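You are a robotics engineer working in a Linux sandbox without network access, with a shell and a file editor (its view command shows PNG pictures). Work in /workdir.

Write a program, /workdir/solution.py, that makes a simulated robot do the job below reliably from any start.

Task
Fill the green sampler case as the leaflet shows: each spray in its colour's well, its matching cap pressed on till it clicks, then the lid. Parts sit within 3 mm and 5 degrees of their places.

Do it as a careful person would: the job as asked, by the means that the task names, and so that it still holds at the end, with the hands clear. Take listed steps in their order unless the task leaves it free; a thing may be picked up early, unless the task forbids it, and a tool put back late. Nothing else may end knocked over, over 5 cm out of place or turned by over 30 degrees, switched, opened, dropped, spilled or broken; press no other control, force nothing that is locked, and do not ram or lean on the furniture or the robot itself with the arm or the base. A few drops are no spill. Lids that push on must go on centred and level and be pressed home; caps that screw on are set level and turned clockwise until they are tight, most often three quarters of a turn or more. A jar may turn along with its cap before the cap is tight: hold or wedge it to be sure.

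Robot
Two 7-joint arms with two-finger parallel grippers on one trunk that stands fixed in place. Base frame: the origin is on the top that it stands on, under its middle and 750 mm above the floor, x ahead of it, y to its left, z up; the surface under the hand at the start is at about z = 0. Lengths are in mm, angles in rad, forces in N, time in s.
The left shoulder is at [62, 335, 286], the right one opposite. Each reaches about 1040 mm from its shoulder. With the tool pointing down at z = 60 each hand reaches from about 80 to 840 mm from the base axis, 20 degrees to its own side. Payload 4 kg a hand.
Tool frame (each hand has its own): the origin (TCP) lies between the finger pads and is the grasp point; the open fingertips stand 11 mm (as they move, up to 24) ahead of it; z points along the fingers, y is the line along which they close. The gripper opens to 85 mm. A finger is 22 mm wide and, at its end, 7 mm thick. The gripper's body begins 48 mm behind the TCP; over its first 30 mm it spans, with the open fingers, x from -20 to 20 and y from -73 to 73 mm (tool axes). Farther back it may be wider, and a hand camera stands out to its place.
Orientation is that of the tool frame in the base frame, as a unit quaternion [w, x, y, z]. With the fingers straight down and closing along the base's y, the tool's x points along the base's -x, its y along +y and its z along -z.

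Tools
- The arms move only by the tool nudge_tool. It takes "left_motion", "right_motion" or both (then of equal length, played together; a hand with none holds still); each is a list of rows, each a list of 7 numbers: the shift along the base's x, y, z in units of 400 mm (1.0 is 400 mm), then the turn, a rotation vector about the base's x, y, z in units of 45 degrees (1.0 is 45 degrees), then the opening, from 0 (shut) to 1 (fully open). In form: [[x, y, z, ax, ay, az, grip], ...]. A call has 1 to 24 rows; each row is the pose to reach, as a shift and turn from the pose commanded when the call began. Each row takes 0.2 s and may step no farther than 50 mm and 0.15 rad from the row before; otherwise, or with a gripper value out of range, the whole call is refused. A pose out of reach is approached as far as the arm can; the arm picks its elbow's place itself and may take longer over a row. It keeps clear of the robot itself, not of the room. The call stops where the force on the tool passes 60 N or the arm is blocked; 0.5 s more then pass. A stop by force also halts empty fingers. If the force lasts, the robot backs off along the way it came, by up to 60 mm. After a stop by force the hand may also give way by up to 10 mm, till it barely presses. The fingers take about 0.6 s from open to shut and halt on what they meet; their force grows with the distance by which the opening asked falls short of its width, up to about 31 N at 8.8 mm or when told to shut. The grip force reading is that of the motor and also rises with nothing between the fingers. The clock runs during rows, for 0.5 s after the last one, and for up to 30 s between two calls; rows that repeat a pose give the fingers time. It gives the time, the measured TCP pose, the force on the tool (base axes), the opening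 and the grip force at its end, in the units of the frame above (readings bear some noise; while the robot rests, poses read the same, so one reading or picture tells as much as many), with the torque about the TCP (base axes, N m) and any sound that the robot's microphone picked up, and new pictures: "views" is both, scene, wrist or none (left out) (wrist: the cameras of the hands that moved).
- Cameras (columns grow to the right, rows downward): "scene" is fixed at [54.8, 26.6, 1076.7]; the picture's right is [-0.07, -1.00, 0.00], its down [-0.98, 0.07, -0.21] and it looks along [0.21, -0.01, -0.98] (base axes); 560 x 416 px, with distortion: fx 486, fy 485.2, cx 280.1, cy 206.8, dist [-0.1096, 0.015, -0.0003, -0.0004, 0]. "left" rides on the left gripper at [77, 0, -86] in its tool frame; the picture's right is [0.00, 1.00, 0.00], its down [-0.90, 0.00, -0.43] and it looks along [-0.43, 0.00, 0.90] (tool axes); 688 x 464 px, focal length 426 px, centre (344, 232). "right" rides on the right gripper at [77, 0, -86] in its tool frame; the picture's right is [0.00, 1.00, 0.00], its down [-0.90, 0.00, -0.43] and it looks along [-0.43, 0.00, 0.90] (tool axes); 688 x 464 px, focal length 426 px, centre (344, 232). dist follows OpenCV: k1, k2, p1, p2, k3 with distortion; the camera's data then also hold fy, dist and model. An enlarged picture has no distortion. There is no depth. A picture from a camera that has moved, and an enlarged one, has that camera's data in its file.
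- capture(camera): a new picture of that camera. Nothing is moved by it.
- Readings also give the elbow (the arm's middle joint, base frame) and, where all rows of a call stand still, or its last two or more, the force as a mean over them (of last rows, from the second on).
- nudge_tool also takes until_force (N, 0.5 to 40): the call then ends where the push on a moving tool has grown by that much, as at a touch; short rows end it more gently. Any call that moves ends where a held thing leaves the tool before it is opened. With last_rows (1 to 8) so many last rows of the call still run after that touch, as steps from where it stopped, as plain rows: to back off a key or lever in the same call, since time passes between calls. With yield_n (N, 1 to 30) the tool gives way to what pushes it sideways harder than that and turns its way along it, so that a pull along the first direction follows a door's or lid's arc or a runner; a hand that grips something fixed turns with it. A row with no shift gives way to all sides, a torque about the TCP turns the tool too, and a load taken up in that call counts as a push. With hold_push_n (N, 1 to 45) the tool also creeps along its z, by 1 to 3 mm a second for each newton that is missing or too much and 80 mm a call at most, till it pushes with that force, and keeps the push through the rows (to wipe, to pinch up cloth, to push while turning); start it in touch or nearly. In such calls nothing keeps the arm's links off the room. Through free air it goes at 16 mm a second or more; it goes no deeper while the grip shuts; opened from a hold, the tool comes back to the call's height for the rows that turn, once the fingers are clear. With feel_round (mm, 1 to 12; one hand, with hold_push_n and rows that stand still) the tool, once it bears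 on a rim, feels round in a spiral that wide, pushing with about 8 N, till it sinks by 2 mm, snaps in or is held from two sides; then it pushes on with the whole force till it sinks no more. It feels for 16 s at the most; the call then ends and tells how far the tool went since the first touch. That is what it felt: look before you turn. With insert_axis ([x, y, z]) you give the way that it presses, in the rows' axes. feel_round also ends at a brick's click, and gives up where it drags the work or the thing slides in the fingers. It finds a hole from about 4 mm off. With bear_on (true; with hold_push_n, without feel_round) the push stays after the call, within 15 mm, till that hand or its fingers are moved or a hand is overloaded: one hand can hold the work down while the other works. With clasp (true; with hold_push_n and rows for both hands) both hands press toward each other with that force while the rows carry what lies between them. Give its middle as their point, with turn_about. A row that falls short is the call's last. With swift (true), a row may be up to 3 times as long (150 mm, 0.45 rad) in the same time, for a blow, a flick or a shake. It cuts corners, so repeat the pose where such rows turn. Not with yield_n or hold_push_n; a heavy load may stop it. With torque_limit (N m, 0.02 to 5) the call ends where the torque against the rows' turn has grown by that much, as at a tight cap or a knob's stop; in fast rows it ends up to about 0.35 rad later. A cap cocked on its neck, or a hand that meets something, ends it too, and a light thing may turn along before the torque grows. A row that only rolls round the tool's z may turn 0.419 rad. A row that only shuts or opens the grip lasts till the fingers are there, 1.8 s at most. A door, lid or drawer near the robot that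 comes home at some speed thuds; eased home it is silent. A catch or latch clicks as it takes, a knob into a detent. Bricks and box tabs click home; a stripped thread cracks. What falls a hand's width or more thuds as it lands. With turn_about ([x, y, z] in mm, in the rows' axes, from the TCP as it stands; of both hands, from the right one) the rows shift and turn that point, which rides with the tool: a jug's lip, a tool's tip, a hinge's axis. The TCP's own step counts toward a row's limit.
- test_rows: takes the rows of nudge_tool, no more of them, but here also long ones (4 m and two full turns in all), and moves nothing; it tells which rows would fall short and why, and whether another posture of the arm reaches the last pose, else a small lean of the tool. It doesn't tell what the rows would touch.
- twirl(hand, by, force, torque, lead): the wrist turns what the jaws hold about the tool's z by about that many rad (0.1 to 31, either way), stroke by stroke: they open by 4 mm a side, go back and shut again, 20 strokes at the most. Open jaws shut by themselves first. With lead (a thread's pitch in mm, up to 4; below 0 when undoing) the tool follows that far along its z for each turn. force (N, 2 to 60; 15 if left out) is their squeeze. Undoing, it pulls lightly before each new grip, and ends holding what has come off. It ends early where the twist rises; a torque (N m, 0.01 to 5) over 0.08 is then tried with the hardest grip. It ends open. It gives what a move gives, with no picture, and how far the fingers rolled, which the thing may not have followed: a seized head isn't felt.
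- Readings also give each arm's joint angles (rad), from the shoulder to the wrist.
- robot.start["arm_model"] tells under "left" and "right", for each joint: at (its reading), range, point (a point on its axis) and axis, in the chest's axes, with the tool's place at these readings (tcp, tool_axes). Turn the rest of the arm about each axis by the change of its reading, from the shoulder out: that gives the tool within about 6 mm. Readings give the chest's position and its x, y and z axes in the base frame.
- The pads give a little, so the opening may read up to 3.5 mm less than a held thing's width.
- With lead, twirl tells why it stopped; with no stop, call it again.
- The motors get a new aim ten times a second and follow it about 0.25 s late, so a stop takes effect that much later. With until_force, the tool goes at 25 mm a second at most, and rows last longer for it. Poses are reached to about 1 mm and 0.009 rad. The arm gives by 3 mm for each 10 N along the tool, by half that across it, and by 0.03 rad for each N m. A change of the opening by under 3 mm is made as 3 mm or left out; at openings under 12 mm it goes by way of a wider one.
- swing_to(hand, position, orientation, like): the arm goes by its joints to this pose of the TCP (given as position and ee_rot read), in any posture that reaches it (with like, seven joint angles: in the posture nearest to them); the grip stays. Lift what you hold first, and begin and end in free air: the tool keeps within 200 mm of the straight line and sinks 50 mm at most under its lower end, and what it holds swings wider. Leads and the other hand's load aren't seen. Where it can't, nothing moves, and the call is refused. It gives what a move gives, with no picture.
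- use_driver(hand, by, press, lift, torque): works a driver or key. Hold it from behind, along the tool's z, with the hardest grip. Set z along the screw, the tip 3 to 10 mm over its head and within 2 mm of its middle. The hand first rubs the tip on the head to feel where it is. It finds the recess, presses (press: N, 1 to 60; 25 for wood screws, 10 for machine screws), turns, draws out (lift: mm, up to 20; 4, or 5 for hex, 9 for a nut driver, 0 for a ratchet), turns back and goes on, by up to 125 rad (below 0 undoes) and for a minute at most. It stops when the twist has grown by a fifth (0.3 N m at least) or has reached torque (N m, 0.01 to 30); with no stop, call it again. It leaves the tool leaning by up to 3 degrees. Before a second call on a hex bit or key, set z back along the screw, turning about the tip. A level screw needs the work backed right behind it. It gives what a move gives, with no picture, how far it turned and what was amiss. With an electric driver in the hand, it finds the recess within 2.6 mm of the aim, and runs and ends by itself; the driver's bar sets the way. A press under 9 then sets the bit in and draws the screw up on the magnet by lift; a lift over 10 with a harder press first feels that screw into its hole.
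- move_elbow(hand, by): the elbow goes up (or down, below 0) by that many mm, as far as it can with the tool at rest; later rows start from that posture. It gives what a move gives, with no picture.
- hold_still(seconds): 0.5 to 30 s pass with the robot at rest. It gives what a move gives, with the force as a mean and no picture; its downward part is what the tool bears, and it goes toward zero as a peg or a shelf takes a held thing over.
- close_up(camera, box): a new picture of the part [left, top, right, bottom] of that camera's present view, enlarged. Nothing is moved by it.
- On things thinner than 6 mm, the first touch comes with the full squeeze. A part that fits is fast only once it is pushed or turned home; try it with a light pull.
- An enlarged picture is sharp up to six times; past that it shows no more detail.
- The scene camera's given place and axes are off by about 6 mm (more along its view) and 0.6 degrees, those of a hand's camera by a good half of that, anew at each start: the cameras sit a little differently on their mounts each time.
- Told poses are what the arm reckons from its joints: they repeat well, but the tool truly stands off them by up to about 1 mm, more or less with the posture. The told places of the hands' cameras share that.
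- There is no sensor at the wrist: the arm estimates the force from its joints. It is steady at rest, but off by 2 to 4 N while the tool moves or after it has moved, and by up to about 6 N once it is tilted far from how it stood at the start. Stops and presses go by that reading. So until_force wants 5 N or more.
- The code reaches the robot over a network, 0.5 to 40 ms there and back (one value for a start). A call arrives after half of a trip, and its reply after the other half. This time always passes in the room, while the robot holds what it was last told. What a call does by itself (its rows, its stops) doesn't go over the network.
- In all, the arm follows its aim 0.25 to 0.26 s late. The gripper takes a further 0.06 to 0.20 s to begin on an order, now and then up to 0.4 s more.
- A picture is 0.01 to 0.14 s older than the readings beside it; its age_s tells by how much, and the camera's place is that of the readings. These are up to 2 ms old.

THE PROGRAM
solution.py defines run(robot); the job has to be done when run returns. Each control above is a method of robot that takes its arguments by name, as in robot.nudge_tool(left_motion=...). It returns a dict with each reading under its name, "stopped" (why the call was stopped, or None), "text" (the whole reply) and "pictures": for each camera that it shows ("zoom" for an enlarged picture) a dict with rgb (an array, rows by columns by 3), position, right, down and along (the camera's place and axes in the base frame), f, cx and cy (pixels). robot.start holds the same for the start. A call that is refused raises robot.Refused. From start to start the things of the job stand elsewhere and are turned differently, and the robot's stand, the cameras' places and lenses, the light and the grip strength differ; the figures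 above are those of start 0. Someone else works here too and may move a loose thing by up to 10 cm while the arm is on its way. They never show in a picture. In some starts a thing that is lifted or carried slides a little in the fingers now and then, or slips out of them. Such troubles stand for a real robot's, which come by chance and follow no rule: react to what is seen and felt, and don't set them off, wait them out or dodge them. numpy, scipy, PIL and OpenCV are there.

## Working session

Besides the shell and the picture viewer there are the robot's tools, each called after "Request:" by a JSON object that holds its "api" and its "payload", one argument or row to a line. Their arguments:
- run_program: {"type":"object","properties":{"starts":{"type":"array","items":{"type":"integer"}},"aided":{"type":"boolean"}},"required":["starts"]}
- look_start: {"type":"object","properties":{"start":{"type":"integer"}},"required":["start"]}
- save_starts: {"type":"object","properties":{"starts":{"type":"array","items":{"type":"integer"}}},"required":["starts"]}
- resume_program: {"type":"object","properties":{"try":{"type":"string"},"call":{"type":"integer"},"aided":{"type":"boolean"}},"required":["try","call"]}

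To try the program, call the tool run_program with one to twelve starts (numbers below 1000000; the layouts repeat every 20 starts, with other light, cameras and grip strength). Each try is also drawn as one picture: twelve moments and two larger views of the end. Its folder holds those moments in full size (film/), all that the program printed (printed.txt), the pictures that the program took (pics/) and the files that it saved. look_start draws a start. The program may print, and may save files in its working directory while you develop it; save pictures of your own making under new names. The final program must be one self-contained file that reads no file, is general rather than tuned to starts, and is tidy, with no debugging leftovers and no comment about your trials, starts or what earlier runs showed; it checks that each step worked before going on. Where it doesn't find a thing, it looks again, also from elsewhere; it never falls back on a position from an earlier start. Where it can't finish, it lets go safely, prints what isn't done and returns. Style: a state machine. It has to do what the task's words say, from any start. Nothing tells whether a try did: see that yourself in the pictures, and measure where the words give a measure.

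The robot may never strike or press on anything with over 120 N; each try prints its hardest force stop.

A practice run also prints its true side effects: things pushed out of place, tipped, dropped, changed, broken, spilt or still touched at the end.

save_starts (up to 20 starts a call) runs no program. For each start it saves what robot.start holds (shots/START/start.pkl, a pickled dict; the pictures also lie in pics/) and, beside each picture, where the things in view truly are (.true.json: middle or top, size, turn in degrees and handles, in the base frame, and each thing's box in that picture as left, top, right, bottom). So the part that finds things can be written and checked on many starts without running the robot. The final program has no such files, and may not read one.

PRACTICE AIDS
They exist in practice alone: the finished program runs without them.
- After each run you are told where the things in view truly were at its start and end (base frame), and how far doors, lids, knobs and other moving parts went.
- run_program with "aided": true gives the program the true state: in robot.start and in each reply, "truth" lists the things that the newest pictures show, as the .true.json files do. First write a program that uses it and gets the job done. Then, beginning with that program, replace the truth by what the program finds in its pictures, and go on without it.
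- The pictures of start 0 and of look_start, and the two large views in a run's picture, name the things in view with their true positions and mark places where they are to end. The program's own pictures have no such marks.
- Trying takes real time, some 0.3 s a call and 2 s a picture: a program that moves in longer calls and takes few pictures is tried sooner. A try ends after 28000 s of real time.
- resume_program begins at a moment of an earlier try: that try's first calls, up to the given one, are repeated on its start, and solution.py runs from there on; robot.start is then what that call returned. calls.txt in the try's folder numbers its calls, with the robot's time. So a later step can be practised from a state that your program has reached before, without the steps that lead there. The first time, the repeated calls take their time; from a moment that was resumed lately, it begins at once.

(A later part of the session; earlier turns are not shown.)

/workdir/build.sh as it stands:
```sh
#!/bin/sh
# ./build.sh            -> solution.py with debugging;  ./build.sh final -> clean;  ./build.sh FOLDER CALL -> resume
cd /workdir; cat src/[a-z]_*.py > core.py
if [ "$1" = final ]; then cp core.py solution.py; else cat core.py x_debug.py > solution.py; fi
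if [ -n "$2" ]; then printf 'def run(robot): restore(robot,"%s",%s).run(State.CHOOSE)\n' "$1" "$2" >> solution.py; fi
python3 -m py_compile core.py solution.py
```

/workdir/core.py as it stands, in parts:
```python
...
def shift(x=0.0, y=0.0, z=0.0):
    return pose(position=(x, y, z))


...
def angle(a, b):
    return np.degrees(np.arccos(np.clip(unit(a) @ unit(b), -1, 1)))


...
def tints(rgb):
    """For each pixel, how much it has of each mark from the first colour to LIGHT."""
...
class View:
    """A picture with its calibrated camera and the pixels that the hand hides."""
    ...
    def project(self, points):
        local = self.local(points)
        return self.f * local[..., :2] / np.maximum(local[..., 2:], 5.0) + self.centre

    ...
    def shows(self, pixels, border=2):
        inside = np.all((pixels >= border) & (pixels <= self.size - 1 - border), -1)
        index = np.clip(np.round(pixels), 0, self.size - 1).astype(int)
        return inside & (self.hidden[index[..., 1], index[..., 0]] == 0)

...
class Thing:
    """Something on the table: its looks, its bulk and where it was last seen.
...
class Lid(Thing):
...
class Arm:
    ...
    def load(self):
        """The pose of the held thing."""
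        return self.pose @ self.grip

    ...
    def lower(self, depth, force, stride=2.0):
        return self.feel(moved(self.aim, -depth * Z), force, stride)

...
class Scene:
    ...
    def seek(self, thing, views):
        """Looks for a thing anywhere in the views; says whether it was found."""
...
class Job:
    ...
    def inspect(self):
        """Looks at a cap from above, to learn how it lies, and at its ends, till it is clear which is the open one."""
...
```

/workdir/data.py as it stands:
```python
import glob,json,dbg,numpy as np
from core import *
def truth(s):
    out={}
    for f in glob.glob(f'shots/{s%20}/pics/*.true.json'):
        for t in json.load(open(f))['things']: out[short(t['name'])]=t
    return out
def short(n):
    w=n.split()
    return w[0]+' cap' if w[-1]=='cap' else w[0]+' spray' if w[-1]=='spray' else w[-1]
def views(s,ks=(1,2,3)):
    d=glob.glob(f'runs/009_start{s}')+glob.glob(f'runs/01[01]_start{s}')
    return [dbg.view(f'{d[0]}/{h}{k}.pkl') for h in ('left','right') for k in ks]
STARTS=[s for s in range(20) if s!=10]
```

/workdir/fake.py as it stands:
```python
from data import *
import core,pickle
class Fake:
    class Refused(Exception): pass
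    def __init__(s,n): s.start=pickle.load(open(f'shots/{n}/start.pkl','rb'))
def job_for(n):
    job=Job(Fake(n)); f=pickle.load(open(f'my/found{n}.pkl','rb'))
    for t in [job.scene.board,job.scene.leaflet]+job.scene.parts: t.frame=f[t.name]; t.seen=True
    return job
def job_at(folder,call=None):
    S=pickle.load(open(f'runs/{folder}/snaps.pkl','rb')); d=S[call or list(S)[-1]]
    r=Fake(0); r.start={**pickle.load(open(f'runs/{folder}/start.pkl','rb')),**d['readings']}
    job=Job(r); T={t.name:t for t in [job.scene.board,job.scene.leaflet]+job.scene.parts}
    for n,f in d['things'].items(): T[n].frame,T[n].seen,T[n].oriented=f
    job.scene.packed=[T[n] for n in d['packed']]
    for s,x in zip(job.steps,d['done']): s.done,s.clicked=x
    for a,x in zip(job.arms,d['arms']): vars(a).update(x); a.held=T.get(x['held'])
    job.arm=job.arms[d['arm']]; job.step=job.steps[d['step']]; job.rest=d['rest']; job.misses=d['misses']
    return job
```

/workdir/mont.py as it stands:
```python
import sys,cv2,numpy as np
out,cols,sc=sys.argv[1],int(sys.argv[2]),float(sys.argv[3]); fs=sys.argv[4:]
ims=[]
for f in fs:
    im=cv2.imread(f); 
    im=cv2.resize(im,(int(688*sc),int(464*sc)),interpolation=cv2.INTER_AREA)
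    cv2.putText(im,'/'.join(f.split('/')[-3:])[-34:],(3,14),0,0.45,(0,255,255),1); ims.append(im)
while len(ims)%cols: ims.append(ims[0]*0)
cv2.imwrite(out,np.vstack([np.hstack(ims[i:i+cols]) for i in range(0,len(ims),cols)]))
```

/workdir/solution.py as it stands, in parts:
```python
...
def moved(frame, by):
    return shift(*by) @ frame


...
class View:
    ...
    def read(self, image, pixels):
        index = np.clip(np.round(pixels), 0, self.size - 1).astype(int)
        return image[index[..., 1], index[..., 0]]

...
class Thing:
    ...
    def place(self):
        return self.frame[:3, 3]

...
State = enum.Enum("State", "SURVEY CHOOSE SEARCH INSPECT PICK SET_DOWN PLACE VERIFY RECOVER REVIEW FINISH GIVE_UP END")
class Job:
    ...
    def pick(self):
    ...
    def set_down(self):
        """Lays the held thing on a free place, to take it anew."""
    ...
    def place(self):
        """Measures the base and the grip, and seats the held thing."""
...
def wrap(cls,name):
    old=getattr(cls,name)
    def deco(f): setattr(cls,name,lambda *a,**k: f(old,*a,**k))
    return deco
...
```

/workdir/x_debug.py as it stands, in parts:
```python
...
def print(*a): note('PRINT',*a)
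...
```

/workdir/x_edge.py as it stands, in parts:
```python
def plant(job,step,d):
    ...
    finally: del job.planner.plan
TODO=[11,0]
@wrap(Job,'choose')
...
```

```bash
cd /workdir && for s in 0 13 3; do echo == $s; grep -E "PLANT|PRINT|seek|UNSEEN|see lid|SEARCH" runs/058_start$s/log.txt | cut -c1-115 | head -14; done
```

```text
== 0
84   see lid 0.99 1.25 [ 0.6  0.3  0.5  0.4 -0.3 -0.1]  k000
88   see lid 1.00 1.47 [-0.1  0.2 -0.1  0.   0.3  0. ]  k001
107 PLANTED lid [183.7 195.2  43.7]
148 PLANTED insert [ 483.1 -177.8   31.7]
203   see lid 0.94 1.44 [ -8.    0.3  -3.4   0.4 -12.7  -0.1]  k014
207   see lid 0.98 1.42 [ 0.3  0.1 -0.4 -0.2 -0.2  0. ]  k015
250   see lid 1.00 1.32 [-0.2 -0.  -0.1 -0.1  0.   0. ]  k021
258 PRINT The sampler case is filled and closed.
== 13
78   see lid 1.00 1.36 [ 0.1 -0.3  0.5  0.2 -0.5  0. ]  k000
82   see lid 1.00 1.29 [-0.3 -0.  -0.2 -0.1  0.5 -0. ]  k001
110 PLANTED lid [178.4 -10.3  43.8]
110 NO PLANT
165   see lid 0.99 1.54 [ -7.8   0.1  -5.2   0.7 -12.6   0.1]  k011
169   see lid 1.00 1.44 [ 0.1  0.  -0.   0.   0.   0.1]  k012
207   see lid 1.00 1.48 [ 0.3  0.3  0.1  0.9 -0.2  0. ]  k018
216 PRINT The sampler case is filled and closed.
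== 3
80   see lid 1.00 1.31 [ 0.2 -0.3  0.4 -0.2 -0.4  0.1]  k000
83   see lid 1.00 1.50 [-0.3  0.  -0.4  0.   0.3 -0. ]  k001
111 PLANTED lid [144.5  75.3  43.7]
138 PLANTED insert [417.4 250.5  31.7]
143   UNSEEN insert 0.00 -0.50 [0. 0. 0. 0. 0. 0.]  k006
143 PRINT Trouble: the insert is not where it was.
145 SEARCH insert #59
145   seek insert False 0.00 [417.4 250.5  31.7]  k007
147   seek insert False 0.00 [417.4 250.5  31.7]  k008
150   seek insert False 0.00 [417.4 250.5  31.7]  k009
153   seek insert False 0.00 [417.4 250.5  31.7]  k010
156   seek insert False 0.00 [417.4 250.5  31.7]  k011
158   seek insert False 0.00 [417.4 250.5  31.7]  k012
162   seek insert False 0.00 [417.4 250.5  31.7]  k013
```

```bash
cd /workdir && ./build.sh && grep -n "^def " data.py; python3 - <<'E'
from fake import *
import glob,time,data
np.set_printoptions(precision=1,suppress=True)
def kview(f):
    d=pickle.load(open(f,'rb')); v=View.__new__(View); vars(v).update(d)
    return d
job=job_at('058_start3'); sc=job.scene
import inspect; print(inspect.getsource(View.__init__))
print([n for n in dir(data) if 'load' in n.lower() or n.startswith('k')])
E
```

```text
3:def truth(s):
8:def short(n):
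11:def views(s,ks=(1,2,3)):
    def __init__(self, picture, told_mount, mount, gains=1.0):
        self.tool = told_camera(picture) @ inv(told_mount)
        self.remount(mount)
        self.rgb = np.float32(picture["rgb"] * gains)
        self.size = np.array(self.rgb.shape[1::-1])
        self.f = picture["f"]
        self.centre = np.array([picture["cx"], picture["cy"]]) - 0.5
        self.hidden, self.blockers = np.zeros(self.rgb.shape[:2], np.uint8), []
        self.tints = tints(cv2.GaussianBlur(self.rgb, (0, 0), 0.8))

['__loader__']
```

```bash
cd /workdir && cat > t_lean.py <<'E'
from fake import *
import glob,time
np.set_printoptions(precision=1,suppress=True)
def kview(f):
    d=pickle.load(open(f,'rb')); v=View.__new__(View); vars(v).update(d)
    v.rgb=np.float32(cv2.imdecode(d['jpg'],1)[...,::-1]); v.hidden=cv2.imdecode(d['png'],0); v.blockers=[]; v.tints=tints(cv2.GaussianBlur(v.rgb,(0,0),.8)); return v
job=job_at('058_start3'); sc=job.scene; new=Lid.guesses
for f in sorted(glob.glob('runs/058_start3/k*seek.pkl'))[:17]:
    v=kview(f)
    if not v.shows(v.project(np.array([[134,75,70.]])))[0]: continue
    out=[]
    for g in (Thing.guesses,new):
        Lid.guesses=g; sc.lid.frame=shift(300,0,0); t=time.time(); ok=sc.seek(sc.lid,[v])
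        out.append(f'{ok} {sc.lid.place} tilt {angle(sc.lid.frame[:3,2],Z):.0f} {time.time()-t:.0f}s')
    print(f[-13:],*out,sep=' | ')
E
python3 t_lean.py
```

```text
k019_seek.pkl | False [300.   0.   0.] tilt 0 2s | False [300.   0.   0.] tilt 0 3s
```

```bash
cd /workdir && ls runs/058_start3/k*seek.pkl | wc -l; sed -i 's/\[:17\]//' t_lean.py; python3 t_lean.py; python3 mont.py /tmp/m.png 2 0.6 runs/058_start3/k019_seek.jpg runs/058_start13/k011_see.jpg
```

```text
57
k019_seek.pkl | False [300.   0.   0.] tilt 0 2s | False [300.   0.   0.] tilt 0 3s
k038_seek.pkl | False [300.   0.   0.] tilt 0 2s | False [300.   0.   0.] tilt 0 3s
k057_seek.pkl | False [300.   0.   0.] tilt 0 2s | False [300.   0.   0.] tilt 0 3s
```

View /tmp/m.png

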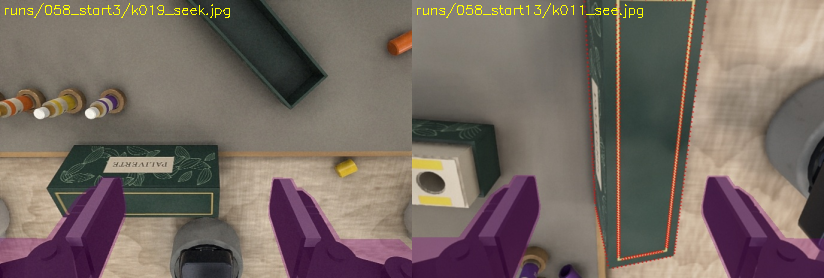

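```bash
cd /workdir && python3 - <<'E'
s=open('x_edge.py').read()
s=s[:s.index('TODO=[11,0]')]+'''TODO=[11]
@wrap(Job,'choose')
def _(old,self):
    if TODO and not self.arm.held:
        TODO.pop(0); plant(self,self.steps[11],{284:3,298:16}.get(round(self.scene.case.place[0]/2)*2,[3,16,9][int(self.scene.case.place[0])%3]))
        lid=self.scene.lid; lid.seen=False; lid.frame=moved(lid.frame,(50,-50,0))
        return State.SEARCH
    if self.step is self.steps[11] and self.scene.lid.seen: self.pick(); self.misses=4; self.rest=None; self.set_down(); return State.END
    return old(self)
'''
open('x_edge2.py','w').write(s)
E
./build.sh; cat x_edge2.py >> solution.py; python3 -m py_compile solution.py
```

```text
(no output)
```

Request:
{"api": "run_program", "payload": {
  "starts": [0,3]
}}

```text
start 0: the program ran to its end; ended at 145 s after 57 calls; force stops 0; side effects: none; picture: runs/059_start0/film.png
truly, at the start (base frame, mm): sampler case middle [284.0, 73.0, 25.0], turned -162.0 degrees; foam insert middle [469.0, 359.0, 32.0], turned -129.0 degrees; sampler lid middle [417.0, -188.0, 44.0], turned -90.0 degrees; yellow sample spray middle [275.0, 202.0, 44.0], turned -90.0 degrees; pink sample spray middle [274.0, 346.0, 44.0], turned -90.0 degrees; purple sample spray middle [275.0, 154.0, 44.0], turned -90.0 degrees; blue sample spray middle [274.0, 298.0, 44.0], turned -90.0 degrees; orange sample spray middle [275.0, 250.0, 44.0], turned -90.0 degrees; yellow spray cap middle [361.0, -80.0, 18.0], turned -169.0 degrees; pink spray cap middle [226.0, -283.0, 18.0], turned 167.0 degrees; purple spray cap middle [175.0, -137.0, 8.0], turned -166.0 degrees; blue spray cap middle [364.0, -289.0, 18.0], turned -174.0 degrees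; orange spray cap middle [177.0, -55.0, 9.0], turned 172.0 degrees; sampler leaflet middle [622.0, 0.0, 133.0], turned -87.0 degrees; sampler kit board middle [333.0, 46.0, 11.0], turned -90.0 degrees
truly, at the end (base frame, mm): sampler case middle [284.0, 73.0, 25.0], turned -162.0 degrees; foam insert middle [469.0, 359.0, 32.0], turned -129.0 degrees; sampler lid middle [440.0, -359.0, 35.0], turned 180.0 degrees; yellow sample spray middle [275.0, 202.0, 44.0], turned -90.0 degrees; pink sample spray middle [274.0, 346.0, 44.0], turned -90.0 degrees; purple sample spray middle [275.0, 154.0, 44.0], turned -90.0 degrees; blue sample spray middle [274.0, 298.0, 44.0], turned -90.0 degrees; orange sample spray middle [275.0, 250.0, 44.0], turned -90.0 degrees; yellow spray cap middle [359.0, -80.0, 17.0], turned -170.0 degrees; pink spray cap middle [224.0, -282.0, 17.0], turned 168.0 degrees; purple spray cap middle [175.0, -137.0, 8.0], turned -166.0 degrees; blue spray cap middle [362.0, -289.0, 17.0], turned -174.0 degrees; orange spray cap middle [177.0, -55.0, 9.0], turned 172.0 degrees; sampler leaflet middle [622.0, 0.0, 133.0], turned -87.0 degrees; sampler kit board middle [333.0, 46.0, 11.0], turned -90.0 degrees

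start 3: the program ran to its end; ended at 174 s after 66 calls; force stops 0; side effects: none; picture: runs/059_start3/film.png
truly, at the start (base frame, mm): sampler case middle [298.0, -45.0, 25.0], turned -134.0 degrees; foam insert middle [398.0, 310.0, 32.0], turned -67.0 degrees; sampler lid middle [364.0, -235.0, 44.0], turned -90.0 degrees; yellow sample spray middle [223.0, 156.0, 44.0], turned -90.0 degrees; pink sample spray middle [223.0, 300.0, 44.0], turned -90.0 degrees; purple sample spray middle [223.0, 108.0, 44.0], turned -90.0 degrees; blue sample spray middle [223.0, 252.0, 44.0], turned -90.0 degrees; orange sample spray middle [223.0, 204.0, 44.0], turned -90.0 degrees; pink spray cap middle [428.0, -292.0, 9.0], turned -79.0 degrees; orange spray cap middle [283.0, -212.0, 18.0], turned -60.0 degrees; sampler leaflet middle [572.0, -37.0, 133.0], turned -94.0 degrees; sampler kit board middle [281.0, 0.0, 11.0], turned -90.0 degrees
truly, at the end (base frame, mm): sampler case middle [298.0, -45.0, 25.0], turned -134.0 degrees; foam insert middle [398.0, 310.0, 32.0], turned -67.0 degrees; sampler lid middle [361.0, -200.0, 44.0], turned -90.0 degrees; yellow sample spray middle [223.0, 156.0, 44.0], turned -90.0 degrees; pink sample spray middle [223.0, 300.0, 44.0], turned -90.0 degrees; purple sample spray middle [223.0, 108.0, 44.0], turned -90.0 degrees; blue sample spray middle [223.0, 252.0, 44.0], turned -90.0 degrees; orange sample spray middle [223.0, 204.0, 44.0], turned -90.0 degrees; yellow spray cap middle [132.0, -182.0, 9.0], turned -61.0 degrees; pink spray cap middle [428.0, -292.0, 9.0], turned -79.0 degrees; purple spray cap middle [232.0, -281.0, 17.0], turned 13.0 degrees; blue spray cap middle [148.0, -364.0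, 9.0], turned 62.0 degrees; orange spray cap middle [285.0, -211.0, 17.0], turned 29.0 degrees; sampler kit board middle [281.0, 0.0, 11.0], turned -90.0 degrees; sampler leaflet middle [572.0, -37.0, 133.0], turned -94.0 degrees
```

```bash
cd /workdir && for s in 0 3; do echo == $s; grep -E "PLANT|PRINT|seek|UNSEEN|see lid|SEARCH" runs/059_start$s/log.txt | cut -c1-115 | head -14; done; python3 - <<'E'
exec(open('t_lean.py').read().split("job=job_at")[0])
new=Lid.guesses
for run in ('059_start0','059_start3'):
  job=job_at(run); sc=job.scene
  for f in sorted(glob.glob(f'runs/{run}/k*seek.pkl')):
    v=kview(f); out=[]
    for g in (Thing.guesses,new):
        Lid.guesses=g; sc.lid.frame=shift(300,0,0); ok=sc.seek(sc.lid,[v]); out.append(f'{ok} {sc.lid.place} tilt {angle(sc.lid.frame[:3,2],Z):.0f}')
    print(run,f[-13:],*out,sep=' | ')
E
```

```text
== 0
78   see lid 0.99 1.28 [ 0.6  0.2  0.7  0.4 -1.   0. ]  k000
81   see lid 1.00 1.29 [-0.4 -0.3  0.1  0.   0.7 -0. ]  k001
104 PLANTED lid [ 470.6 -202.8   43.9]
104 SEARCH lid #38
104   seek lid False 0.81 [ 520.6 -252.8   43.9]  k003
109   seek lid True 1.49 [ 482.3 -202.4   40.9]  k004
118   see lid 1.00 1.39 [-0.5  0.   0.5 -0.1  0.5 -0. ]  k005
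122   see lid 1.00 1.32 [ 0.5 -0.1 -0.3  0.2 -0.6 -0. ]  k006
145   see lid 1.00 1.31 [-0.   1.3 -0.1 -0.   0.  -0.1]  k008
== 3
83   see lid 1.00 1.33 [-0.2  0.6 -0.3 -0.2 -0.1  0.1]  k000
86   see lid 1.00 1.28 [-0.2 -0.   0.1 -0.1  0.3 -0. ]  k001
106 PLANTED lid [132.4  75.   43.7]
106 SEARCH lid #38
106   seek lid False 0.00 [182.4  25.   43.7]  k003
110   seek lid False 1.01 [182.4  25.   43.7]  k004
117   seek lid True 1.47 [124.6  74.5  38.2]  k005
135   see lid 1.00 1.46 [ 0.7 -0.3  0.8  0.1 -0.7 -0. ]  k006
139   see lid 1.00 1.35 [-0.  -0.  -0.   0.   0.8  0. ]  k007
174   see lid 1.00 1.40 [ 0.6 -0.3 -0.7  0.  -0.5  0.2]  k009Traceback (most recent call last):
  File "<stdin>", line 4, in <module>
  File "/workdir/fake.py", line 11, in job_at
    S=pickle.load(open(f'runs/{folder}/snaps.pkl','rb')); d=S[call or list(S)[-1]]
                  ~~~~^^^^^^^^^^^^^^^^^^^^^^^^^^^^^^^^^
FileNotFoundError: [Errno 2] No such file or directory: 'runs/059_start0/snaps.pkl'
```

```bash
cd /workdir && ./build.sh final && awk 'length>120' solution.py | wc -l; md5sum solution.py; cp solution.py my/solution_060.py; diff my/solution_051.py solution.py | grep -c '^[<>]'
```

```text
0
651700dd8fa17397a18cb426cc55dcef  solution.py
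40
```

Request:
{"api": "run_program", "payload": {
  "starts": [142,147,148,149,150,151,152,153,154,155,156,157]
}}

```text
start 142: the program ran to its end; ended at 885 s after 463 calls; force stops 0; side effects: none; picture: runs/060_start142/film.png
truly, at the start (base frame, mm): sampler case middle [365.0, 25.0, 25.0], turned 28.0 degrees; foam insert middle [486.0, 332.0, 30.0], turned 23.0 degrees; sampler lid middle [381.0, -199.0, 44.0], turned 95.0 degrees; yellow sample spray middle [275.0, 199.0, 44.0], turned -90.0 degrees; pink sample spray middle [276.0, 343.0, 44.0], turned -90.0 degrees; purple sample spray middle [275.0, 151.0, 44.0], turned -90.0 degrees; blue sample spray middle [276.0, 295.0, 44.0], turned -90.0 degrees; orange sample spray middle [275.0, 247.0, 44.0], turned -90.0 degrees; yellow spray cap middle [290.0, -250.0, 18.0], turned -98.0 degrees; pink spray cap middle [362.0, -72.0, 18.0], turned 134.0 degrees; purple spray cap middle [187.0, -185.0, 9.0], turned -159.0 degrees; blue spray cap middle [228.0, -136.0, 18.0], turned -94.0 degrees; orange spray cap middle [262.0, -310.0, 9.0], turned -158.0 degrees; sampler leaflet middle [606.0, 20.0, 133.0], turned -88.0 degrees; sampler kit board middle [333.0, 43.0, 11.0], turned -90.0 degrees
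truly, at the end (base frame, mm): sampler case middle [372.0, 32.0, 25.0], turned 28.0 degrees; foam insert middle [372.0, 32.0, 35.0], turned 28.0 degrees; sampler lid middle [371.0, 32.0, 76.0], turned -152.0 degrees; yellow sample spray middle [315.0, 3.0, 67.0], turned -63.0 degrees; pink sample spray middle [344.0, 17.0, 67.0], turned -82.0 degrees; purple sample spray middle [372.0, 33.0, 67.0], turned 29.0 degrees; blue sample spray middle [401.0, 48.0, 67.0], turned -79.0 degrees; orange sample spray middle [429.0, 62.0, 67.0], turned -42.0 degrees; yellow spray cap middle [315.0, 3.0, 95.0], turned -166.0 degrees; pink spray cap middle [344.0, 17.0, 95.0], turned 17.0 degrees; purple spray cap middle [372.0, 33.0, 95.0], turned 44.0 degrees; blue spray cap middle [401.0, 48.0, 95.0], turned 37.0 degrees; orange spray cap middle [429.0, 62.0, 95.0], turned 43.0 degrees
The sampler case is filled and closed.

start 147: the program ran to its end; ended at 731 s after 389 calls; force stops 0; side effects: none; picture: runs/060_start147/film.png
truly, at the start (base frame, mm): sampler case middle [310.0, 35.0, 25.0], turned -163.0 degrees; foam insert middle [387.0, 332.0, 32.0], turned -3.0 degrees; sampler lid middle [388.0, -180.0, 44.0], turned -94.0 degrees; yellow sample spray middle [272.0, 219.0, 44.0], turned -94.0 degrees; pink sample spray middle [281.0, 363.0, 44.0], turned -94.0 degrees; purple sample spray middle [269.0, 171.0, 44.0], turned -94.0 degrees; blue sample spray middle [278.0, 315.0, 44.0], turned -94.0 degrees; orange sample spray middle [275.0, 267.0, 44.0], turned -94.0 degrees; yellow spray cap middle [218.0, 173.0, 18.0], turned -147.0 degrees; pink spray cap middle [225.0, -316.0, 9.0], turned -115.0 degrees; purple spray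 cap middle [283.0, -257.0, 18.0], turned -179.0 degrees; blue spray cap middle [208.0, -244.0, 18.0], turned 169.0 degrees; orange spray cap middle [191.0, -56.0, 18.0], turned 85.0 degrees; sampler leaflet middle [608.0, 46.0, 133.0], turned -88.0 degrees; sampler kit board middle [320.0, 60.0, 11.0], turned -94.0 degrees
truly, at the end (base frame, mm): sampler case middle [316.0, 32.0, 25.0], turned -163.0 degrees; foam insert middle [316.0, 31.0, 35.0], turned 17.0 degrees; sampler lid middle [315.0, 31.0, 76.0], turned -163.0 degrees; yellow sample spray middle [255.0, 12.0, 67.0], turned -58.0 degrees; pink sample spray middle [286.0, 22.0, 67.0], turned -91.0 degrees; purple sample spray middle [317.0, 31.0, 67.0], turned 4.0 degrees; blue sample spray middle [347.0, 41.0, 67.0], turned -87.0 degrees; orange sample spray middle [378.0, 49.0, 67.0], turned -56.0 degrees; yellow spray cap middle [255.0, 12.0, 95.0], turned -158.0 degrees; pink spray cap middle [286.0, 22.0, 95.0], turned -13.0 degrees; purple spray cap middle [317.0, 31.0, 95.0], turned -58.0 degrees; blue spray cap middle [347.0, 41.0, 95.0], turned -77.0 degrees; orange spray cap middle [378.0, 49.0, 95.0], turned 32.0 degrees
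Trouble: the insert is not where it was.
The sampler case is filled and closed.

start 148: the program ran to its end; ended at 825 s after 439 calls; force stops 0; side effects: none; picture: runs/060_start148/film.png
truly, at the start (base frame, mm): sampler case middle [318.0, -37.0, 25.0], turned 77.0 degrees; foam insert middle [322.0, 292.0, 32.0], turned 142.0 degrees; sampler lid middle [361.0, -236.0, 44.0], turned -90.0 degrees; yellow sample spray middle [220.0, 155.0, 44.0], turned -90.0 degrees; pink sample spray middle [219.0, 299.0, 44.0], turned -90.0 degrees; purple sample spray middle [220.0, 107.0, 44.0], turned -90.0 degrees; blue sample spray middle [219.0, 251.0, 44.0], turned -90.0 degrees; orange sample spray middle [220.0, 203.0, 44.0], turned -90.0 degrees; yellow spray cap middle [300.0, 136.0, 18.0], turned -162.0 degrees; pink spray cap middle [273.0, -279.0, 18.0], turned -12.0 degrees; purple spray cap middle [125.0, -289.0, 11.0], turned -156.0 degrees; blue spray cap middle [182.0, -270.0, 18.0], turned 58.0 degrees; orange spray cap middle [198.0, -149.0, 18.0], turned 165.0 degrees; sampler leaflet middle [559.0, -61.0, 133.0], turned -84.0 degrees; sampler kit board middle [278.0, -1.0, 11.0], turned -90.0 degrees
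truly, at the end (base frame, mm): sampler case middle [318.0, -31.0, 25.0], turned 77.0 degrees; foam insert middle [317.0, -31.0, 35.0], turned 77.0 degrees; sampler lid middle [317.0, -30.0, 76.0], turned 77.0 degrees; yellow sample spray middle [302.0, -93.0, 67.0], turned -154.0 degrees; pink sample spray middle [310.0, -62.0, 67.0], turned 51.0 degrees; purple sample spray middle [317.0, -30.0, 67.0], turned 130.0 degrees; blue sample spray middle [324.0, 0.0, 67.0], turned -96.0 degrees; orange sample spray middle [332.0, 33.0, 67.0], turned 152.0 degrees; yellow spray cap middle [302.0, -93.0, 95.0], turned -171.0 degrees; pink spray cap middle [310.0, -62.0, 95.0], turned 92.0 degrees; purple spray cap middle [317.0, -30.0, 95.0], turned -107.0 degrees; blue spray cap middle [324.0, 0.0, 95.0], turned 94.0 degrees; orange spray cap middle [332.0, 33.0, 95.0], turned 111.0 degrees
The sampler case is filled and closed.

start 149: the program ran to its end; ended at 872 s after 463 calls; force stops 0; side effects: none; picture: runs/060_start149/film.png
truly, at the start (base frame, mm): sampler case middle [349.0, 71.0, 25.0], turned 17.0 degrees; foam insert middle [417.0, 360.0, 32.0], turned -165.0 degrees; sampler lid middle [441.0, -132.0, 44.0], turned -93.0 degrees; yellow sample spray middle [274.0, 206.0, 44.0], turned -90.0 degrees; pink sample spray middle [274.0, 350.0, 44.0], turned -90.0 degrees; purple sample spray middle [274.0, 158.0, 44.0], turned -90.0 degrees; blue sample spray middle [274.0, 302.0, 44.0], turned -90.0 degrees; orange sample spray middle [274.0, 254.0, 44.0], turned -90.0 degrees; yellow spray cap middle [345.0, -107.0, 17.0], turned 20.0 degrees; pink spray cap middle [177.0, -250.0, 9.0], turned 145.0 degrees; purple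 spray cap middle [329.0, -285.0, 18.0], turned 88.0 degrees; blue spray cap middle [207.0, -317.0, 9.0], turned -98.0 degrees; orange spray cap middle [205.0, -169.0, 17.0], turned -40.0 degrees; sampler leaflet middle [599.0, 81.0, 133.0], turned -95.0 degrees; sampler kit board middle [331.0, 50.0, 11.0], turned -90.0 degrees
truly, at the end (base frame, mm): sampler case middle [354.0, 72.0, 25.0], turned 16.0 degrees; foam insert middle [353.0, 71.0, 35.0], turned 16.0 degrees; sampler lid middle [353.0, 71.0, 76.0], turned -164.0 degrees; yellow sample spray middle [292.0, 54.0, 67.0], turned -9.0 degrees; pink sample spray middle [323.0, 62.0, 67.0], turned -98.0 degrees; purple sample spray middle [353.0, 71.0, 67.0], turned 32.0 degrees; blue sample spray middle [384.0, 79.0, 67.0], turned -82.0 degrees; orange sample spray middle [415.0, 88.0, 67.0], turned -53.0 degrees; yellow spray cap middle [292.0, 54.0, 95.0], turned -179.0 degrees; pink spray cap middle [323.0, 62.0, 95.0], turned 18.0 degrees; purple spray cap middle [353.0, 71.0, 95.0], turned 31.0 degrees; blue spray cap middle [384.0, 79.0, 95.0], turned -119.0 degrees; orange spray cap middle [415.0, 88.0, 95.0], turned 31.0 degrees
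Trouble: the yellow spray did not go home.
Trouble: the right arm's swing stopped short (stopped (right hand): the held thing left the tool; the commanded pose is now the measured one).
The sampler case is filled and closed.

start 150: the program ran to its end; ended at 885 s after 465 calls; force stops 0; side effects: none; picture: runs/060_start150/film.png
truly, at the start (base frame, mm): sampler case middle [252.0, 52.0, 25.0], turned 128.0 degrees; foam insert middle [423.0, 191.0, 32.0], turned 109.0 degrees; sampler lid middle [407.0, -166.0, 44.0], turned -91.0 degrees; yellow sample spray middle [275.0, 228.0, 44.0], turned -91.0 degrees; pink sample spray middle [277.0, 372.0, 44.0], turned -91.0 degrees; purple sample spray middle [274.0, 180.0, 44.0], turned -91.0 degrees; blue sample spray middle [276.0, 324.0, 44.0], turned -91.0 degrees; orange sample spray middle [275.0, 276.0, 44.0], turned -91.0 degrees; yellow spray cap middle [239.0, -142.0, 18.0], turned 18.0 degrees; pink spray cap middle [224.0, -102.0, 18.0], turned -119.0 degrees; purple spray cap middle [308.0, -64.0, 18.0], turned -72.0 degrees; blue spray cap middle [338.0, -235.0, 18.0], turned 9.0 degrees; orange spray cap middle [307.0, -181.0, 18.0], turned 51.0 degrees; sampler kit board middle [329.0, 71.0, 11.0], turned -91.0 degrees; sampler leaflet middle [622.0, -43.0, 133.0], turned -92.0 degrees
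truly, at the end (base frame, mm): sampler case middle [252.0, 54.0, 25.0], turned 127.0 degrees; foam insert middle [253.0, 53.0, 35.0], turned 127.0 degrees; sampler lid middle [253.0, 53.0, 76.0], turned -53.0 degrees; yellow sample spray middle [292.0, 3.0, 67.0], turned 104.0 degrees; pink sample spray middle [272.0, 28.0, 67.0], turned 79.0 degrees; purple sample spray middle [253.0, 54.0, 67.0], turned 176.0 degrees; blue sample spray middle [234.0, 79.0, 67.0], turned -158.0 degrees; orange sample spray middle [214.0, 105.0, 67.0], turned 54.0 degrees; yellow spray cap middle [292.0, 3.0, 95.0], turned -38.0 degrees; pink spray cap middle [272.0, 28.0, 95.0], turned -157.0 degrees; purple spray cap middle [253.0, 54.0, 95.0], turned 112.0 degrees; blue spray cap middle [234.0, 79.0, 95.0], turned 73.0 degrees; orange spray cap middle [214.0, 105.0, 95.0], turned 52.0 degrees
The sampler case is filled and closed.

start 151: the program ran to its end; ended at 955 s after 487 calls; force stops 0; side effects: none; picture: runs/060_start151/film.png
truly, at the start (base frame, mm): sampler case middle [317.0, -2.0, 25.0], turned -56.0 degrees; foam insert middle [324.0, 225.0, 32.0], turned 132.0 degrees; sampler lid middle [335.0, -222.0, 44.0], turned 16.0 degrees; yellow sample spray middle [223.0, 156.0, 44.0], turned -90.0 degrees; pink sample spray middle [223.0, 300.0, 44.0], turned -90.0 degrees; purple sample spray middle [223.0, 108.0, 44.0], turned -90.0 degrees; blue sample spray middle [223.0, 252.0, 44.0], turned -90.0 degrees; orange sample spray middle [223.0, 204.0, 44.0], turned -90.0 degrees; yellow spray cap middle [216.0, -316.0, 18.0], turned 74.0 degrees; pink spray cap middle [186.0, -264.0, 18.0], turned 59.0 degrees; purple spray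 cap middle [426.0, -297.0, 11.0], turned 12.0 degrees; blue spray cap middle [322.0, -359.0, 9.0], turned -59.0 degrees; orange spray cap middle [221.0, -116.0, 18.0], turned 82.0 degrees; sampler leaflet middle [551.0, -89.0, 133.0], turned -90.0 degrees; sampler kit board middle [281.0, 0.0, 11.0], turned -90.0 degrees
truly, at the end (base frame, mm): sampler case middle [314.0, 1.0, 25.0], turned -56.0 degrees; foam insert middle [313.0, 1.0, 35.0], turned 124.0 degrees; sampler lid middle [313.0, 1.0, 76.0], turned -56.0 degrees; yellow sample spray middle [348.0, -53.0, 67.0], turned -63.0 degrees; pink sample spray middle [330.0, -25.0, 67.0], turned 98.0 degrees; purple sample spray middle [312.0, 1.0, 67.0], turned -161.0 degrees; blue sample spray middle [295.0, 28.0, 67.0], turned -38.0 degrees; orange sample spray middle [277.0, 55.0, 67.0], turned 27.0 degrees; yellow spray cap middle [348.0, -53.0, 95.0], turned -101.0 degrees; pink spray cap middle [330.0, -25.0, 95.0], turned 139.0 degrees; purple spray cap middle [312.0, 1.0, 95.0], turned 13.0 degrees; blue spray cap middle [295.0, 28.0, 95.0], turned 137.0 degrees; orange spray cap middle [277.0, 55.0, 95.0], turned 149.0 degrees
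The sampler case is filled and closed.

start 152: the program ran to its end; ended at 867 s after 458 calls; force stops 0; side effects: none; picture: runs/060_start152/film.png
truly, at the start (base frame, mm): sampler case middle [363.0, 16.0, 25.0], turned -96.0 degrees; foam insert middle [405.0, 352.0, 32.0], turned -14.0 degrees; sampler lid middle [404.0, -193.0, 44.0], turned -91.0 degrees; yellow sample spray middle [272.0, 201.0, 44.0], turned -91.0 degrees; pink sample spray middle [275.0, 345.0, 44.0], turned -91.0 degrees; purple sample spray middle [271.0, 153.0, 44.0], turned -91.0 degrees; blue sample spray middle [274.0, 297.0, 44.0], turned -91.0 degrees; orange sample spray middle [273.0, 249.0, 44.0], turned -91.0 degrees; yellow spray cap middle [305.0, 159.0, 18.0], turned 91.0 degrees; pink spray cap middle [242.0, -333.0, 9.0], turned 46.0 degrees; purple spray cap middle [334.0, -281.0, 18.0], turned 64.0 degrees; blue spray cap middle [476.0, -281.0, 9.0], turned -51.0 degrees; sampler leaflet middle [626.0, 88.0, 133.0], turned -92.0 degrees; sampler kit board middle [326.0, 44.0, 11.0], turned -91.0 degrees
truly, at the end (base frame, mm): sampler case middle [359.0, 16.0, 25.0], turned -96.0 degrees; foam insert middle [359.0, 17.0, 35.0], turned -96.0 degrees; sampler lid middle [359.0, 17.0, 76.0], turned 84.0 degrees; yellow sample spray middle [365.0, 80.0, 67.0], turned -28.0 degrees; pink sample spray middle [361.0, 48.0, 67.0], turned 154.0 degrees; purple sample spray middle [358.0, 17.0, 67.0], turned -92.0 degrees; blue sample spray middle [356.0, -15.0, 67.0], turned 156.0 degrees; orange sample spray middle [352.0, -48.0, 67.0], turned -167.0 degrees; yellow spray cap middle [365.0, 80.0, 95.0], turned 83.0 degrees; pink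 spray cap middle [361.0, 48.0, 95.0], turned 161.0 degrees; purple spray cap middle [358.0, 17.0, 95.0], turned -126.0 degrees; blue spray cap middle [356.0, -15.0, 95.0], turned 98.0 degrees; orange spray cap middle [352.0, -48.0, 95.0], turned -1.0 degrees
Trouble: the purple cap is not where it was.
The sampler case is filled and closed.

start 153: the program ran to its end; ended at 887 s after 459 calls; force stops 0; side effects: none; picture: runs/060_start153/film.png
truly, at the start (base frame, mm): sampler case middle [368.0, 20.0, 25.0], turned 177.0 degrees; foam insert middle [397.0, 360.0, 32.0], turned -116.0 degrees; sampler lid middle [415.0, -188.0, 44.0], turned -88.0 degrees; yellow sample spray middle [262.0, 199.0, 44.0], turned -88.0 degrees; pink sample spray middle [257.0, 343.0, 44.0], turned -88.0 degrees; purple sample spray middle [264.0, 151.0, 44.0], turned -88.0 degrees; blue sample spray middle [259.0, 295.0, 44.0], turned -88.0 degrees; orange sample spray middle [261.0, 247.0, 44.0], turned -88.0 degrees; yellow spray cap middle [324.0, -246.0, 18.0], turned -54.0 degrees; pink spray cap middle [278.0, -309.0, 9.0], turned -13.0 degrees; purple spray cap middle [224.0, 173.0, 18.0], turned -60.0 degrees; blue spray cap middle [345.0, -150.0, 18.0], turned -131.0 degrees; orange spray cap middle [223.0, -240.0, 18.0], turned 12.0 degrees; sampler leaflet middle [600.0, 107.0, 133.0], turned -93.0 degrees; sampler kit board middle [325.0, 45.0, 11.0], turned -88.0 degrees
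truly, at the end (base frame, mm): sampler case middle [379.0, 22.0, 25.0], turned 176.0 degrees; foam insert middle [380.0, 23.0, 35.0], turned -4.0 degrees; sampler lid middle [380.0, 23.0, 76.0], turned -4.0 degrees; yellow sample spray middle [316.0, 28.0, 67.0], turned -7.0 degrees; pink sample spray middle [348.0, 26.0, 67.0], turned -135.0 degrees; purple sample spray middle [380.0, 24.0, 67.0], turned -1.0 degrees; blue sample spray middle [412.0, 21.0, 67.0], turned -161.0 degrees; orange sample spray middle [444.0, 18.0, 67.0], turned -90.0 degrees; yellow spray cap middle [316.0, 28.0, 95.0], turned 161.0 degrees; pink spray cap middle [348.0, 26.0, 95.0], turned -5.0 degrees; purple spray cap middle [380.0, 24.0, 95.0], turned 71.0 degrees; blue spray cap middle [412.0, 21.0, 95.0], turned -79.0 degrees; orange spray cap middle [444.0, 18.0, 95.0], turned 41.0 degrees
The sampler case is filled and closed.

start 154: the program ran to its end; ended at 869 s after 460 calls; force stops 0; side effects: none; picture: runs/060_start154/film.png
truly, at the start (base frame, mm): sampler case middle [382.0, 42.0, 25.0], turned -132.0 degrees; foam insert middle [394.0, 206.0, 32.0], turned 144.0 degrees; sampler lid middle [405.0, -209.0, 44.0], turned -74.0 degrees; yellow sample spray middle [274.0, 200.0, 44.0], turned -90.0 degrees; pink sample spray middle [274.0, 344.0, 44.0], turned -90.0 degrees; purple sample spray middle [274.0, 152.0, 44.0], turned -90.0 degrees; blue sample spray middle [274.0, 296.0, 44.0], turned -90.0 degrees; orange sample spray middle [274.0, 248.0, 44.0], turned -90.0 degrees; yellow spray cap middle [250.0, -140.0, 18.0], turned -48.0 degrees; pink spray cap middle [233.0, -322.0, 9.0], turned 1.0 degrees; purple spray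 cap middle [186.0, -113.0, 11.0], turned 135.0 degrees; blue spray cap middle [185.0, -221.0, 8.0], turned 175.0 degrees; orange spray cap middle [318.0, -175.0, 18.0], turned 11.0 degrees; sampler leaflet middle [607.0, 32.0, 133.0], turned -87.0 degrees; sampler kit board middle [331.0, 44.0, 11.0], turned -90.0 degrees
truly, at the end (base frame, mm): sampler case middle [384.0, 47.0, 25.0], turned -132.0 degrees; foam insert middle [384.0, 48.0, 35.0], turned 48.0 degrees; sampler lid middle [385.0, 48.0, 76.0], turned 48.0 degrees; yellow sample spray middle [341.0, 0.0, 67.0], turned -43.0 degrees; pink sample spray middle [363.0, 24.0, 67.0], turned -59.0 degrees; purple sample spray middle [384.0, 48.0, 67.0], turned 52.0 degrees; blue sample spray middle [406.0, 71.0, 67.0], turned -60.0 degrees; orange sample spray middle [427.0, 96.0, 67.0], turned -23.0 degrees; yellow spray cap middle [341.0, 0.0, 95.0], turned 143.0 degrees; pink spray cap middle [363.0, 24.0, 95.0], turned 63.0 degrees; purple spray cap middle [384.0, 48.0, 95.0], turned 64.0 degrees; blue spray cap middle [406.0, 71.0, 95.0], turned 38.0 degrees; orange spray cap middle [427.0, 96.0, 95.0], turned 83.0 degrees
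The sampler case is filled and closed.

start 155: the program ran to its end; ended at 855 s after 440 calls; force stops 0; side effects: none; picture: runs/060_start155/film.png
truly, at the start (base frame, mm): sampler case middle [223.0, 21.0, 25.0], turned 136.0 degrees; foam insert middle [351.0, 231.0, 32.0], turned 94.0 degrees; sampler lid middle [364.0, -205.0, 44.0], turned -91.0 degrees; yellow sample spray middle [229.0, 188.0, 44.0], turned -91.0 degrees; pink sample spray middle [231.0, 332.0, 44.0], turned -91.0 degrees; purple sample spray middle [229.0, 140.0, 44.0], turned -91.0 degrees; blue sample spray middle [231.0, 284.0, 44.0], turned -91.0 degrees; orange sample spray middle [230.0, 236.0, 44.0], turned -91.0 degrees; yellow spray cap middle [214.0, -168.0, 18.0], turned 20.0 degrees; pink spray cap middle [299.0, -303.0, 18.0], turned 17.0 degrees; purple spray cap middle [257.0, -111.0, 18.0], turned 6.0 degrees; blue spray cap middle [173.0, -117.0, 18.0], turned -108.0 degrees; orange spray cap middle [125.0, -277.0, 11.0], turned 161.0 degrees; sampler leaflet middle [548.0, -16.0, 133.0], turned -90.0 degrees; sampler kit board middle [285.0, 31.0, 11.0], turned -91.0 degrees
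truly, at the end (base frame, mm): sampler case middle [225.0, 25.0, 25.0], turned 136.0 degrees; foam insert middle [226.0, 25.0, 35.0], turned 136.0 degrees; sampler lid middle [226.0, 25.0, 76.0], turned -44.0 degrees; yellow sample spray middle [272.0, -20.0, 67.0], turned 164.0 degrees; pink sample spray middle [249.0, 3.0, 67.0], turned 113.0 degrees; purple sample spray middle [226.0, 26.0, 67.0], turned 174.0 degrees; blue sample spray middle [203.0, 47.0, 67.0], turned 99.0 degrees; orange sample spray middle [180.0, 70.0, 67.0], turned -145.0 degrees; yellow spray cap middle [272.0, -20.0, 95.0], turned -19.0 degrees; pink spray cap middle [249.0, 3.0, 95.0], turned -179.0 degrees; purple spray cap middle [226.0, 26.0, 95.0], turned 150.0 degrees; blue spray cap middle [203.0, 47.0, 95.0], turned 41.0 degrees; orange spray cap middle [180.0, 70.0, 95.0], turned -79.0 degrees
The sampler case is filled and closed.

start 156: the program ran to its end; ended at 826 s after 447 calls; force stops 0; side effects: none; picture: runs/060_start156/film.png
truly, at the start (base frame, mm): sampler case middle [262.0, -9.0, 25.0], turned -15.0 degrees; foam insert middle [417.0, 302.0, 32.0], turned 93.0 degrees; sampler lid middle [414.0, -153.0, 44.0], turned 81.0 degrees; yellow sample spray middle [259.0, 202.0, 44.0], turned -91.0 degrees; pink sample spray middle [261.0, 346.0, 44.0], turned -91.0 degrees; purple sample spray middle [258.0, 154.0, 44.0], turned -91.0 degrees; blue sample spray middle [260.0, 298.0, 44.0], turned -91.0 degrees; orange sample spray middle [260.0, 250.0, 44.0], turned -91.0 degrees; yellow spray cap middle [334.0, 206.0, 18.0], turned -160.0 degrees; pink spray cap middle [301.0, -269.0, 18.0], turned 156.0 degrees; purple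 spray cap middle [287.0, -90.0, 18.0], turned 148.0 degrees; blue spray cap middle [228.0, -308.0, 9.0], turned 101.0 degrees; orange spray cap middle [359.0, -317.0, 9.0], turned -59.0 degrees; sampler leaflet middle [585.0, 76.0, 133.0], turned -86.0 degrees; sampler kit board middle [314.0, 45.0, 11.0], turned -91.0 degrees
truly, at the end (base frame, mm): sampler case middle [266.0, -15.0, 25.0], turned -15.0 degrees; foam insert middle [265.0, -16.0, 35.0], turned -15.0 degrees; sampler lid middle [265.0, -15.0, 76.0], turned -15.0 degrees; yellow sample spray middle [204.0, 1.0, 67.0], turned 148.0 degrees; pink sample spray middle [234.0, -8.0, 67.0], turned -146.0 degrees; purple sample spray middle [266.0, -16.0, 67.0], turned -78.0 degrees; blue sample spray middle [296.0, -24.0, 67.0], turned -142.0 degrees; orange sample spray middle [328.0, -33.0, 67.0], turned -86.0 degrees; yellow spray cap middle [204.0, 1.0, 95.0], turned 40.0 degrees; pink spray cap middle [234.0, -8.0, 95.0], turned 0.0 degrees; purple spray cap middle [266.0, -16.0, 95.0], turned 0.0 degrees; blue spray cap middle [296.0, -24.0, 95.0], turned -16.0 degrees; orange spray cap middle [328.0, -32.0, 95.0], turned -86.0 degrees
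Trouble: the blue spray did not go home.
The sampler case is filled and closed.

start 157: the program ran to its end; ended at 823 s after 447 calls; force stops 0; side effects: none; picture: runs/060_start157/film.png
truly, at the start (base frame, mm): sampler case middle [286.0, 78.0, 25.0], turned -24.0 degrees; foam insert middle [457.0, 355.0, 32.0], turned -141.0 degrees; sampler lid middle [480.0, -220.0, 43.0], turned -14.0 degrees; yellow sample spray middle [273.0, 206.0, 44.0], turned -90.0 degrees; pink sample spray middle [273.0, 350.0, 44.0], turned -90.0 degrees; purple sample spray middle [273.0, 158.0, 44.0], turned -90.0 degrees; blue sample spray middle [273.0, 302.0, 44.0], turned -90.0 degrees; orange sample spray middle [273.0, 254.0, 44.0], turned -90.0 degrees; yellow spray cap middle [363.0, -107.0, 18.0], turned 107.0 degrees; pink spray cap middle [447.0, -346.0, 9.0], turned -27.0 degrees; purple spray cap middle [204.0, 192.0, 18.0], turned -148.0 degrees; orange spray cap middle [325.0, -207.0, 18.0], turned -72.0 degrees; sampler leaflet middle [594.0, 53.0, 133.0], turned -88.0 degrees; sampler kit board middle [331.0, 50.0, 11.0], turned -90.0 degrees
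truly, at the end (base frame, mm): sampler case middle [281.0, 78.0, 25.0], turned -22.0 degrees; foam insert middle [280.0, 78.0, 35.0], turned 158.0 degrees; sampler lid middle [280.0, 79.0, 76.0], turned 157.0 degrees; yellow sample spray middle [340.0, 54.0, 67.0], turned -52.0 degrees; pink sample spray middle [310.0, 66.0, 67.0], turned 97.0 degrees; purple sample spray middle [280.0, 77.0, 67.0], turned -138.0 degrees; blue sample spray middle [251.0, 91.0, 67.0], turned 83.0 degrees; orange sample spray middle [221.0, 103.0, 67.0], turned -123.0 degrees; yellow spray cap middle [340.0, 54.0, 95.0], turned -37.0 degrees; pink spray cap middle [310.0, 66.0, 95.0], turned -128.0 degrees; purple spray cap middle [280.0, 77.0, 95.0], turned -108.0 degrees; blue spray cap middle [251.0, 91.0, 95.0], turned -174.0 degrees; orange spray cap middle [221.0, 103.0, 95.0], turned 163.0 degrees
Trouble: the right hand was stopped on its way down.
Trouble: the blue cap is not where it was.
The sampler case is filled and closed.
```

```bash
cd /workdir && md5sum solution.py my/solution_060.py runs/060_start157/solution.py && python3 - <<'E'
import json,glob,numpy as np
for s in (149,156,157):
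    fs=sorted(glob.glob(f'runs/060_start{s}/pics/*.json'),key=lambda f:int(f.split('/')[-1].split('_')[0]))
    print(s,len(fs),' '.join(f.split('/')[-1][:-5] for f in fs if 'zoom' not in f))
E
```

```text
651700dd8fa17397a18cb426cc55dcef  solution.py
651700dd8fa17397a18cb426cc55dcef  my/solution_060.py
651700dd8fa17397a18cb426cc55dcef  runs/060_start157/solution.py
149 131 000_left 000_scene 000_right 001_right 002_left 009_right 014_left 016_right 019_left 021_right 024_left 032_left 037_left 051_left 055_left 075_left 087_left 375_right 377_right 483_left 487_left 492_left 499_left 503_left 506_left
156 125 000_left 000_scene 000_right 001_left 002_right 009_left 014_right 016_left 019_right 021_left 024_right 035_left 039_left 048_left 052_left 107_left 470_right 476_right 483_right 488_right 491_right
157 125 000_left 000_scene 000_right 001_right 002_left 009_right 014_left 016_right 019_left 021_right 024_left 032_left 039_left 047_left 051_left 376_right 387_right 468_right 472_right 480_right 484_right 487_right
```

```bash
cd /workdir && md5sum solution.py my/solution_060.py && wc -l solution.py && ls runs | tail -15 && grep -n "open(\|debug\|DEBUG\|truth" solution.py | head
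```

```text
651700dd8fa17397a18cb426cc55dcef  solution.py
651700dd8fa17397a18cb426cc55dcef  my/solution_060.py
2077 solution.py
058_start3
059_start0
059_start3
060_start142
060_start147
060_start148
060_start149
060_start150
060_start151
060_start152
060_start153
060_start154
060_start155
060_start156
060_start157
```

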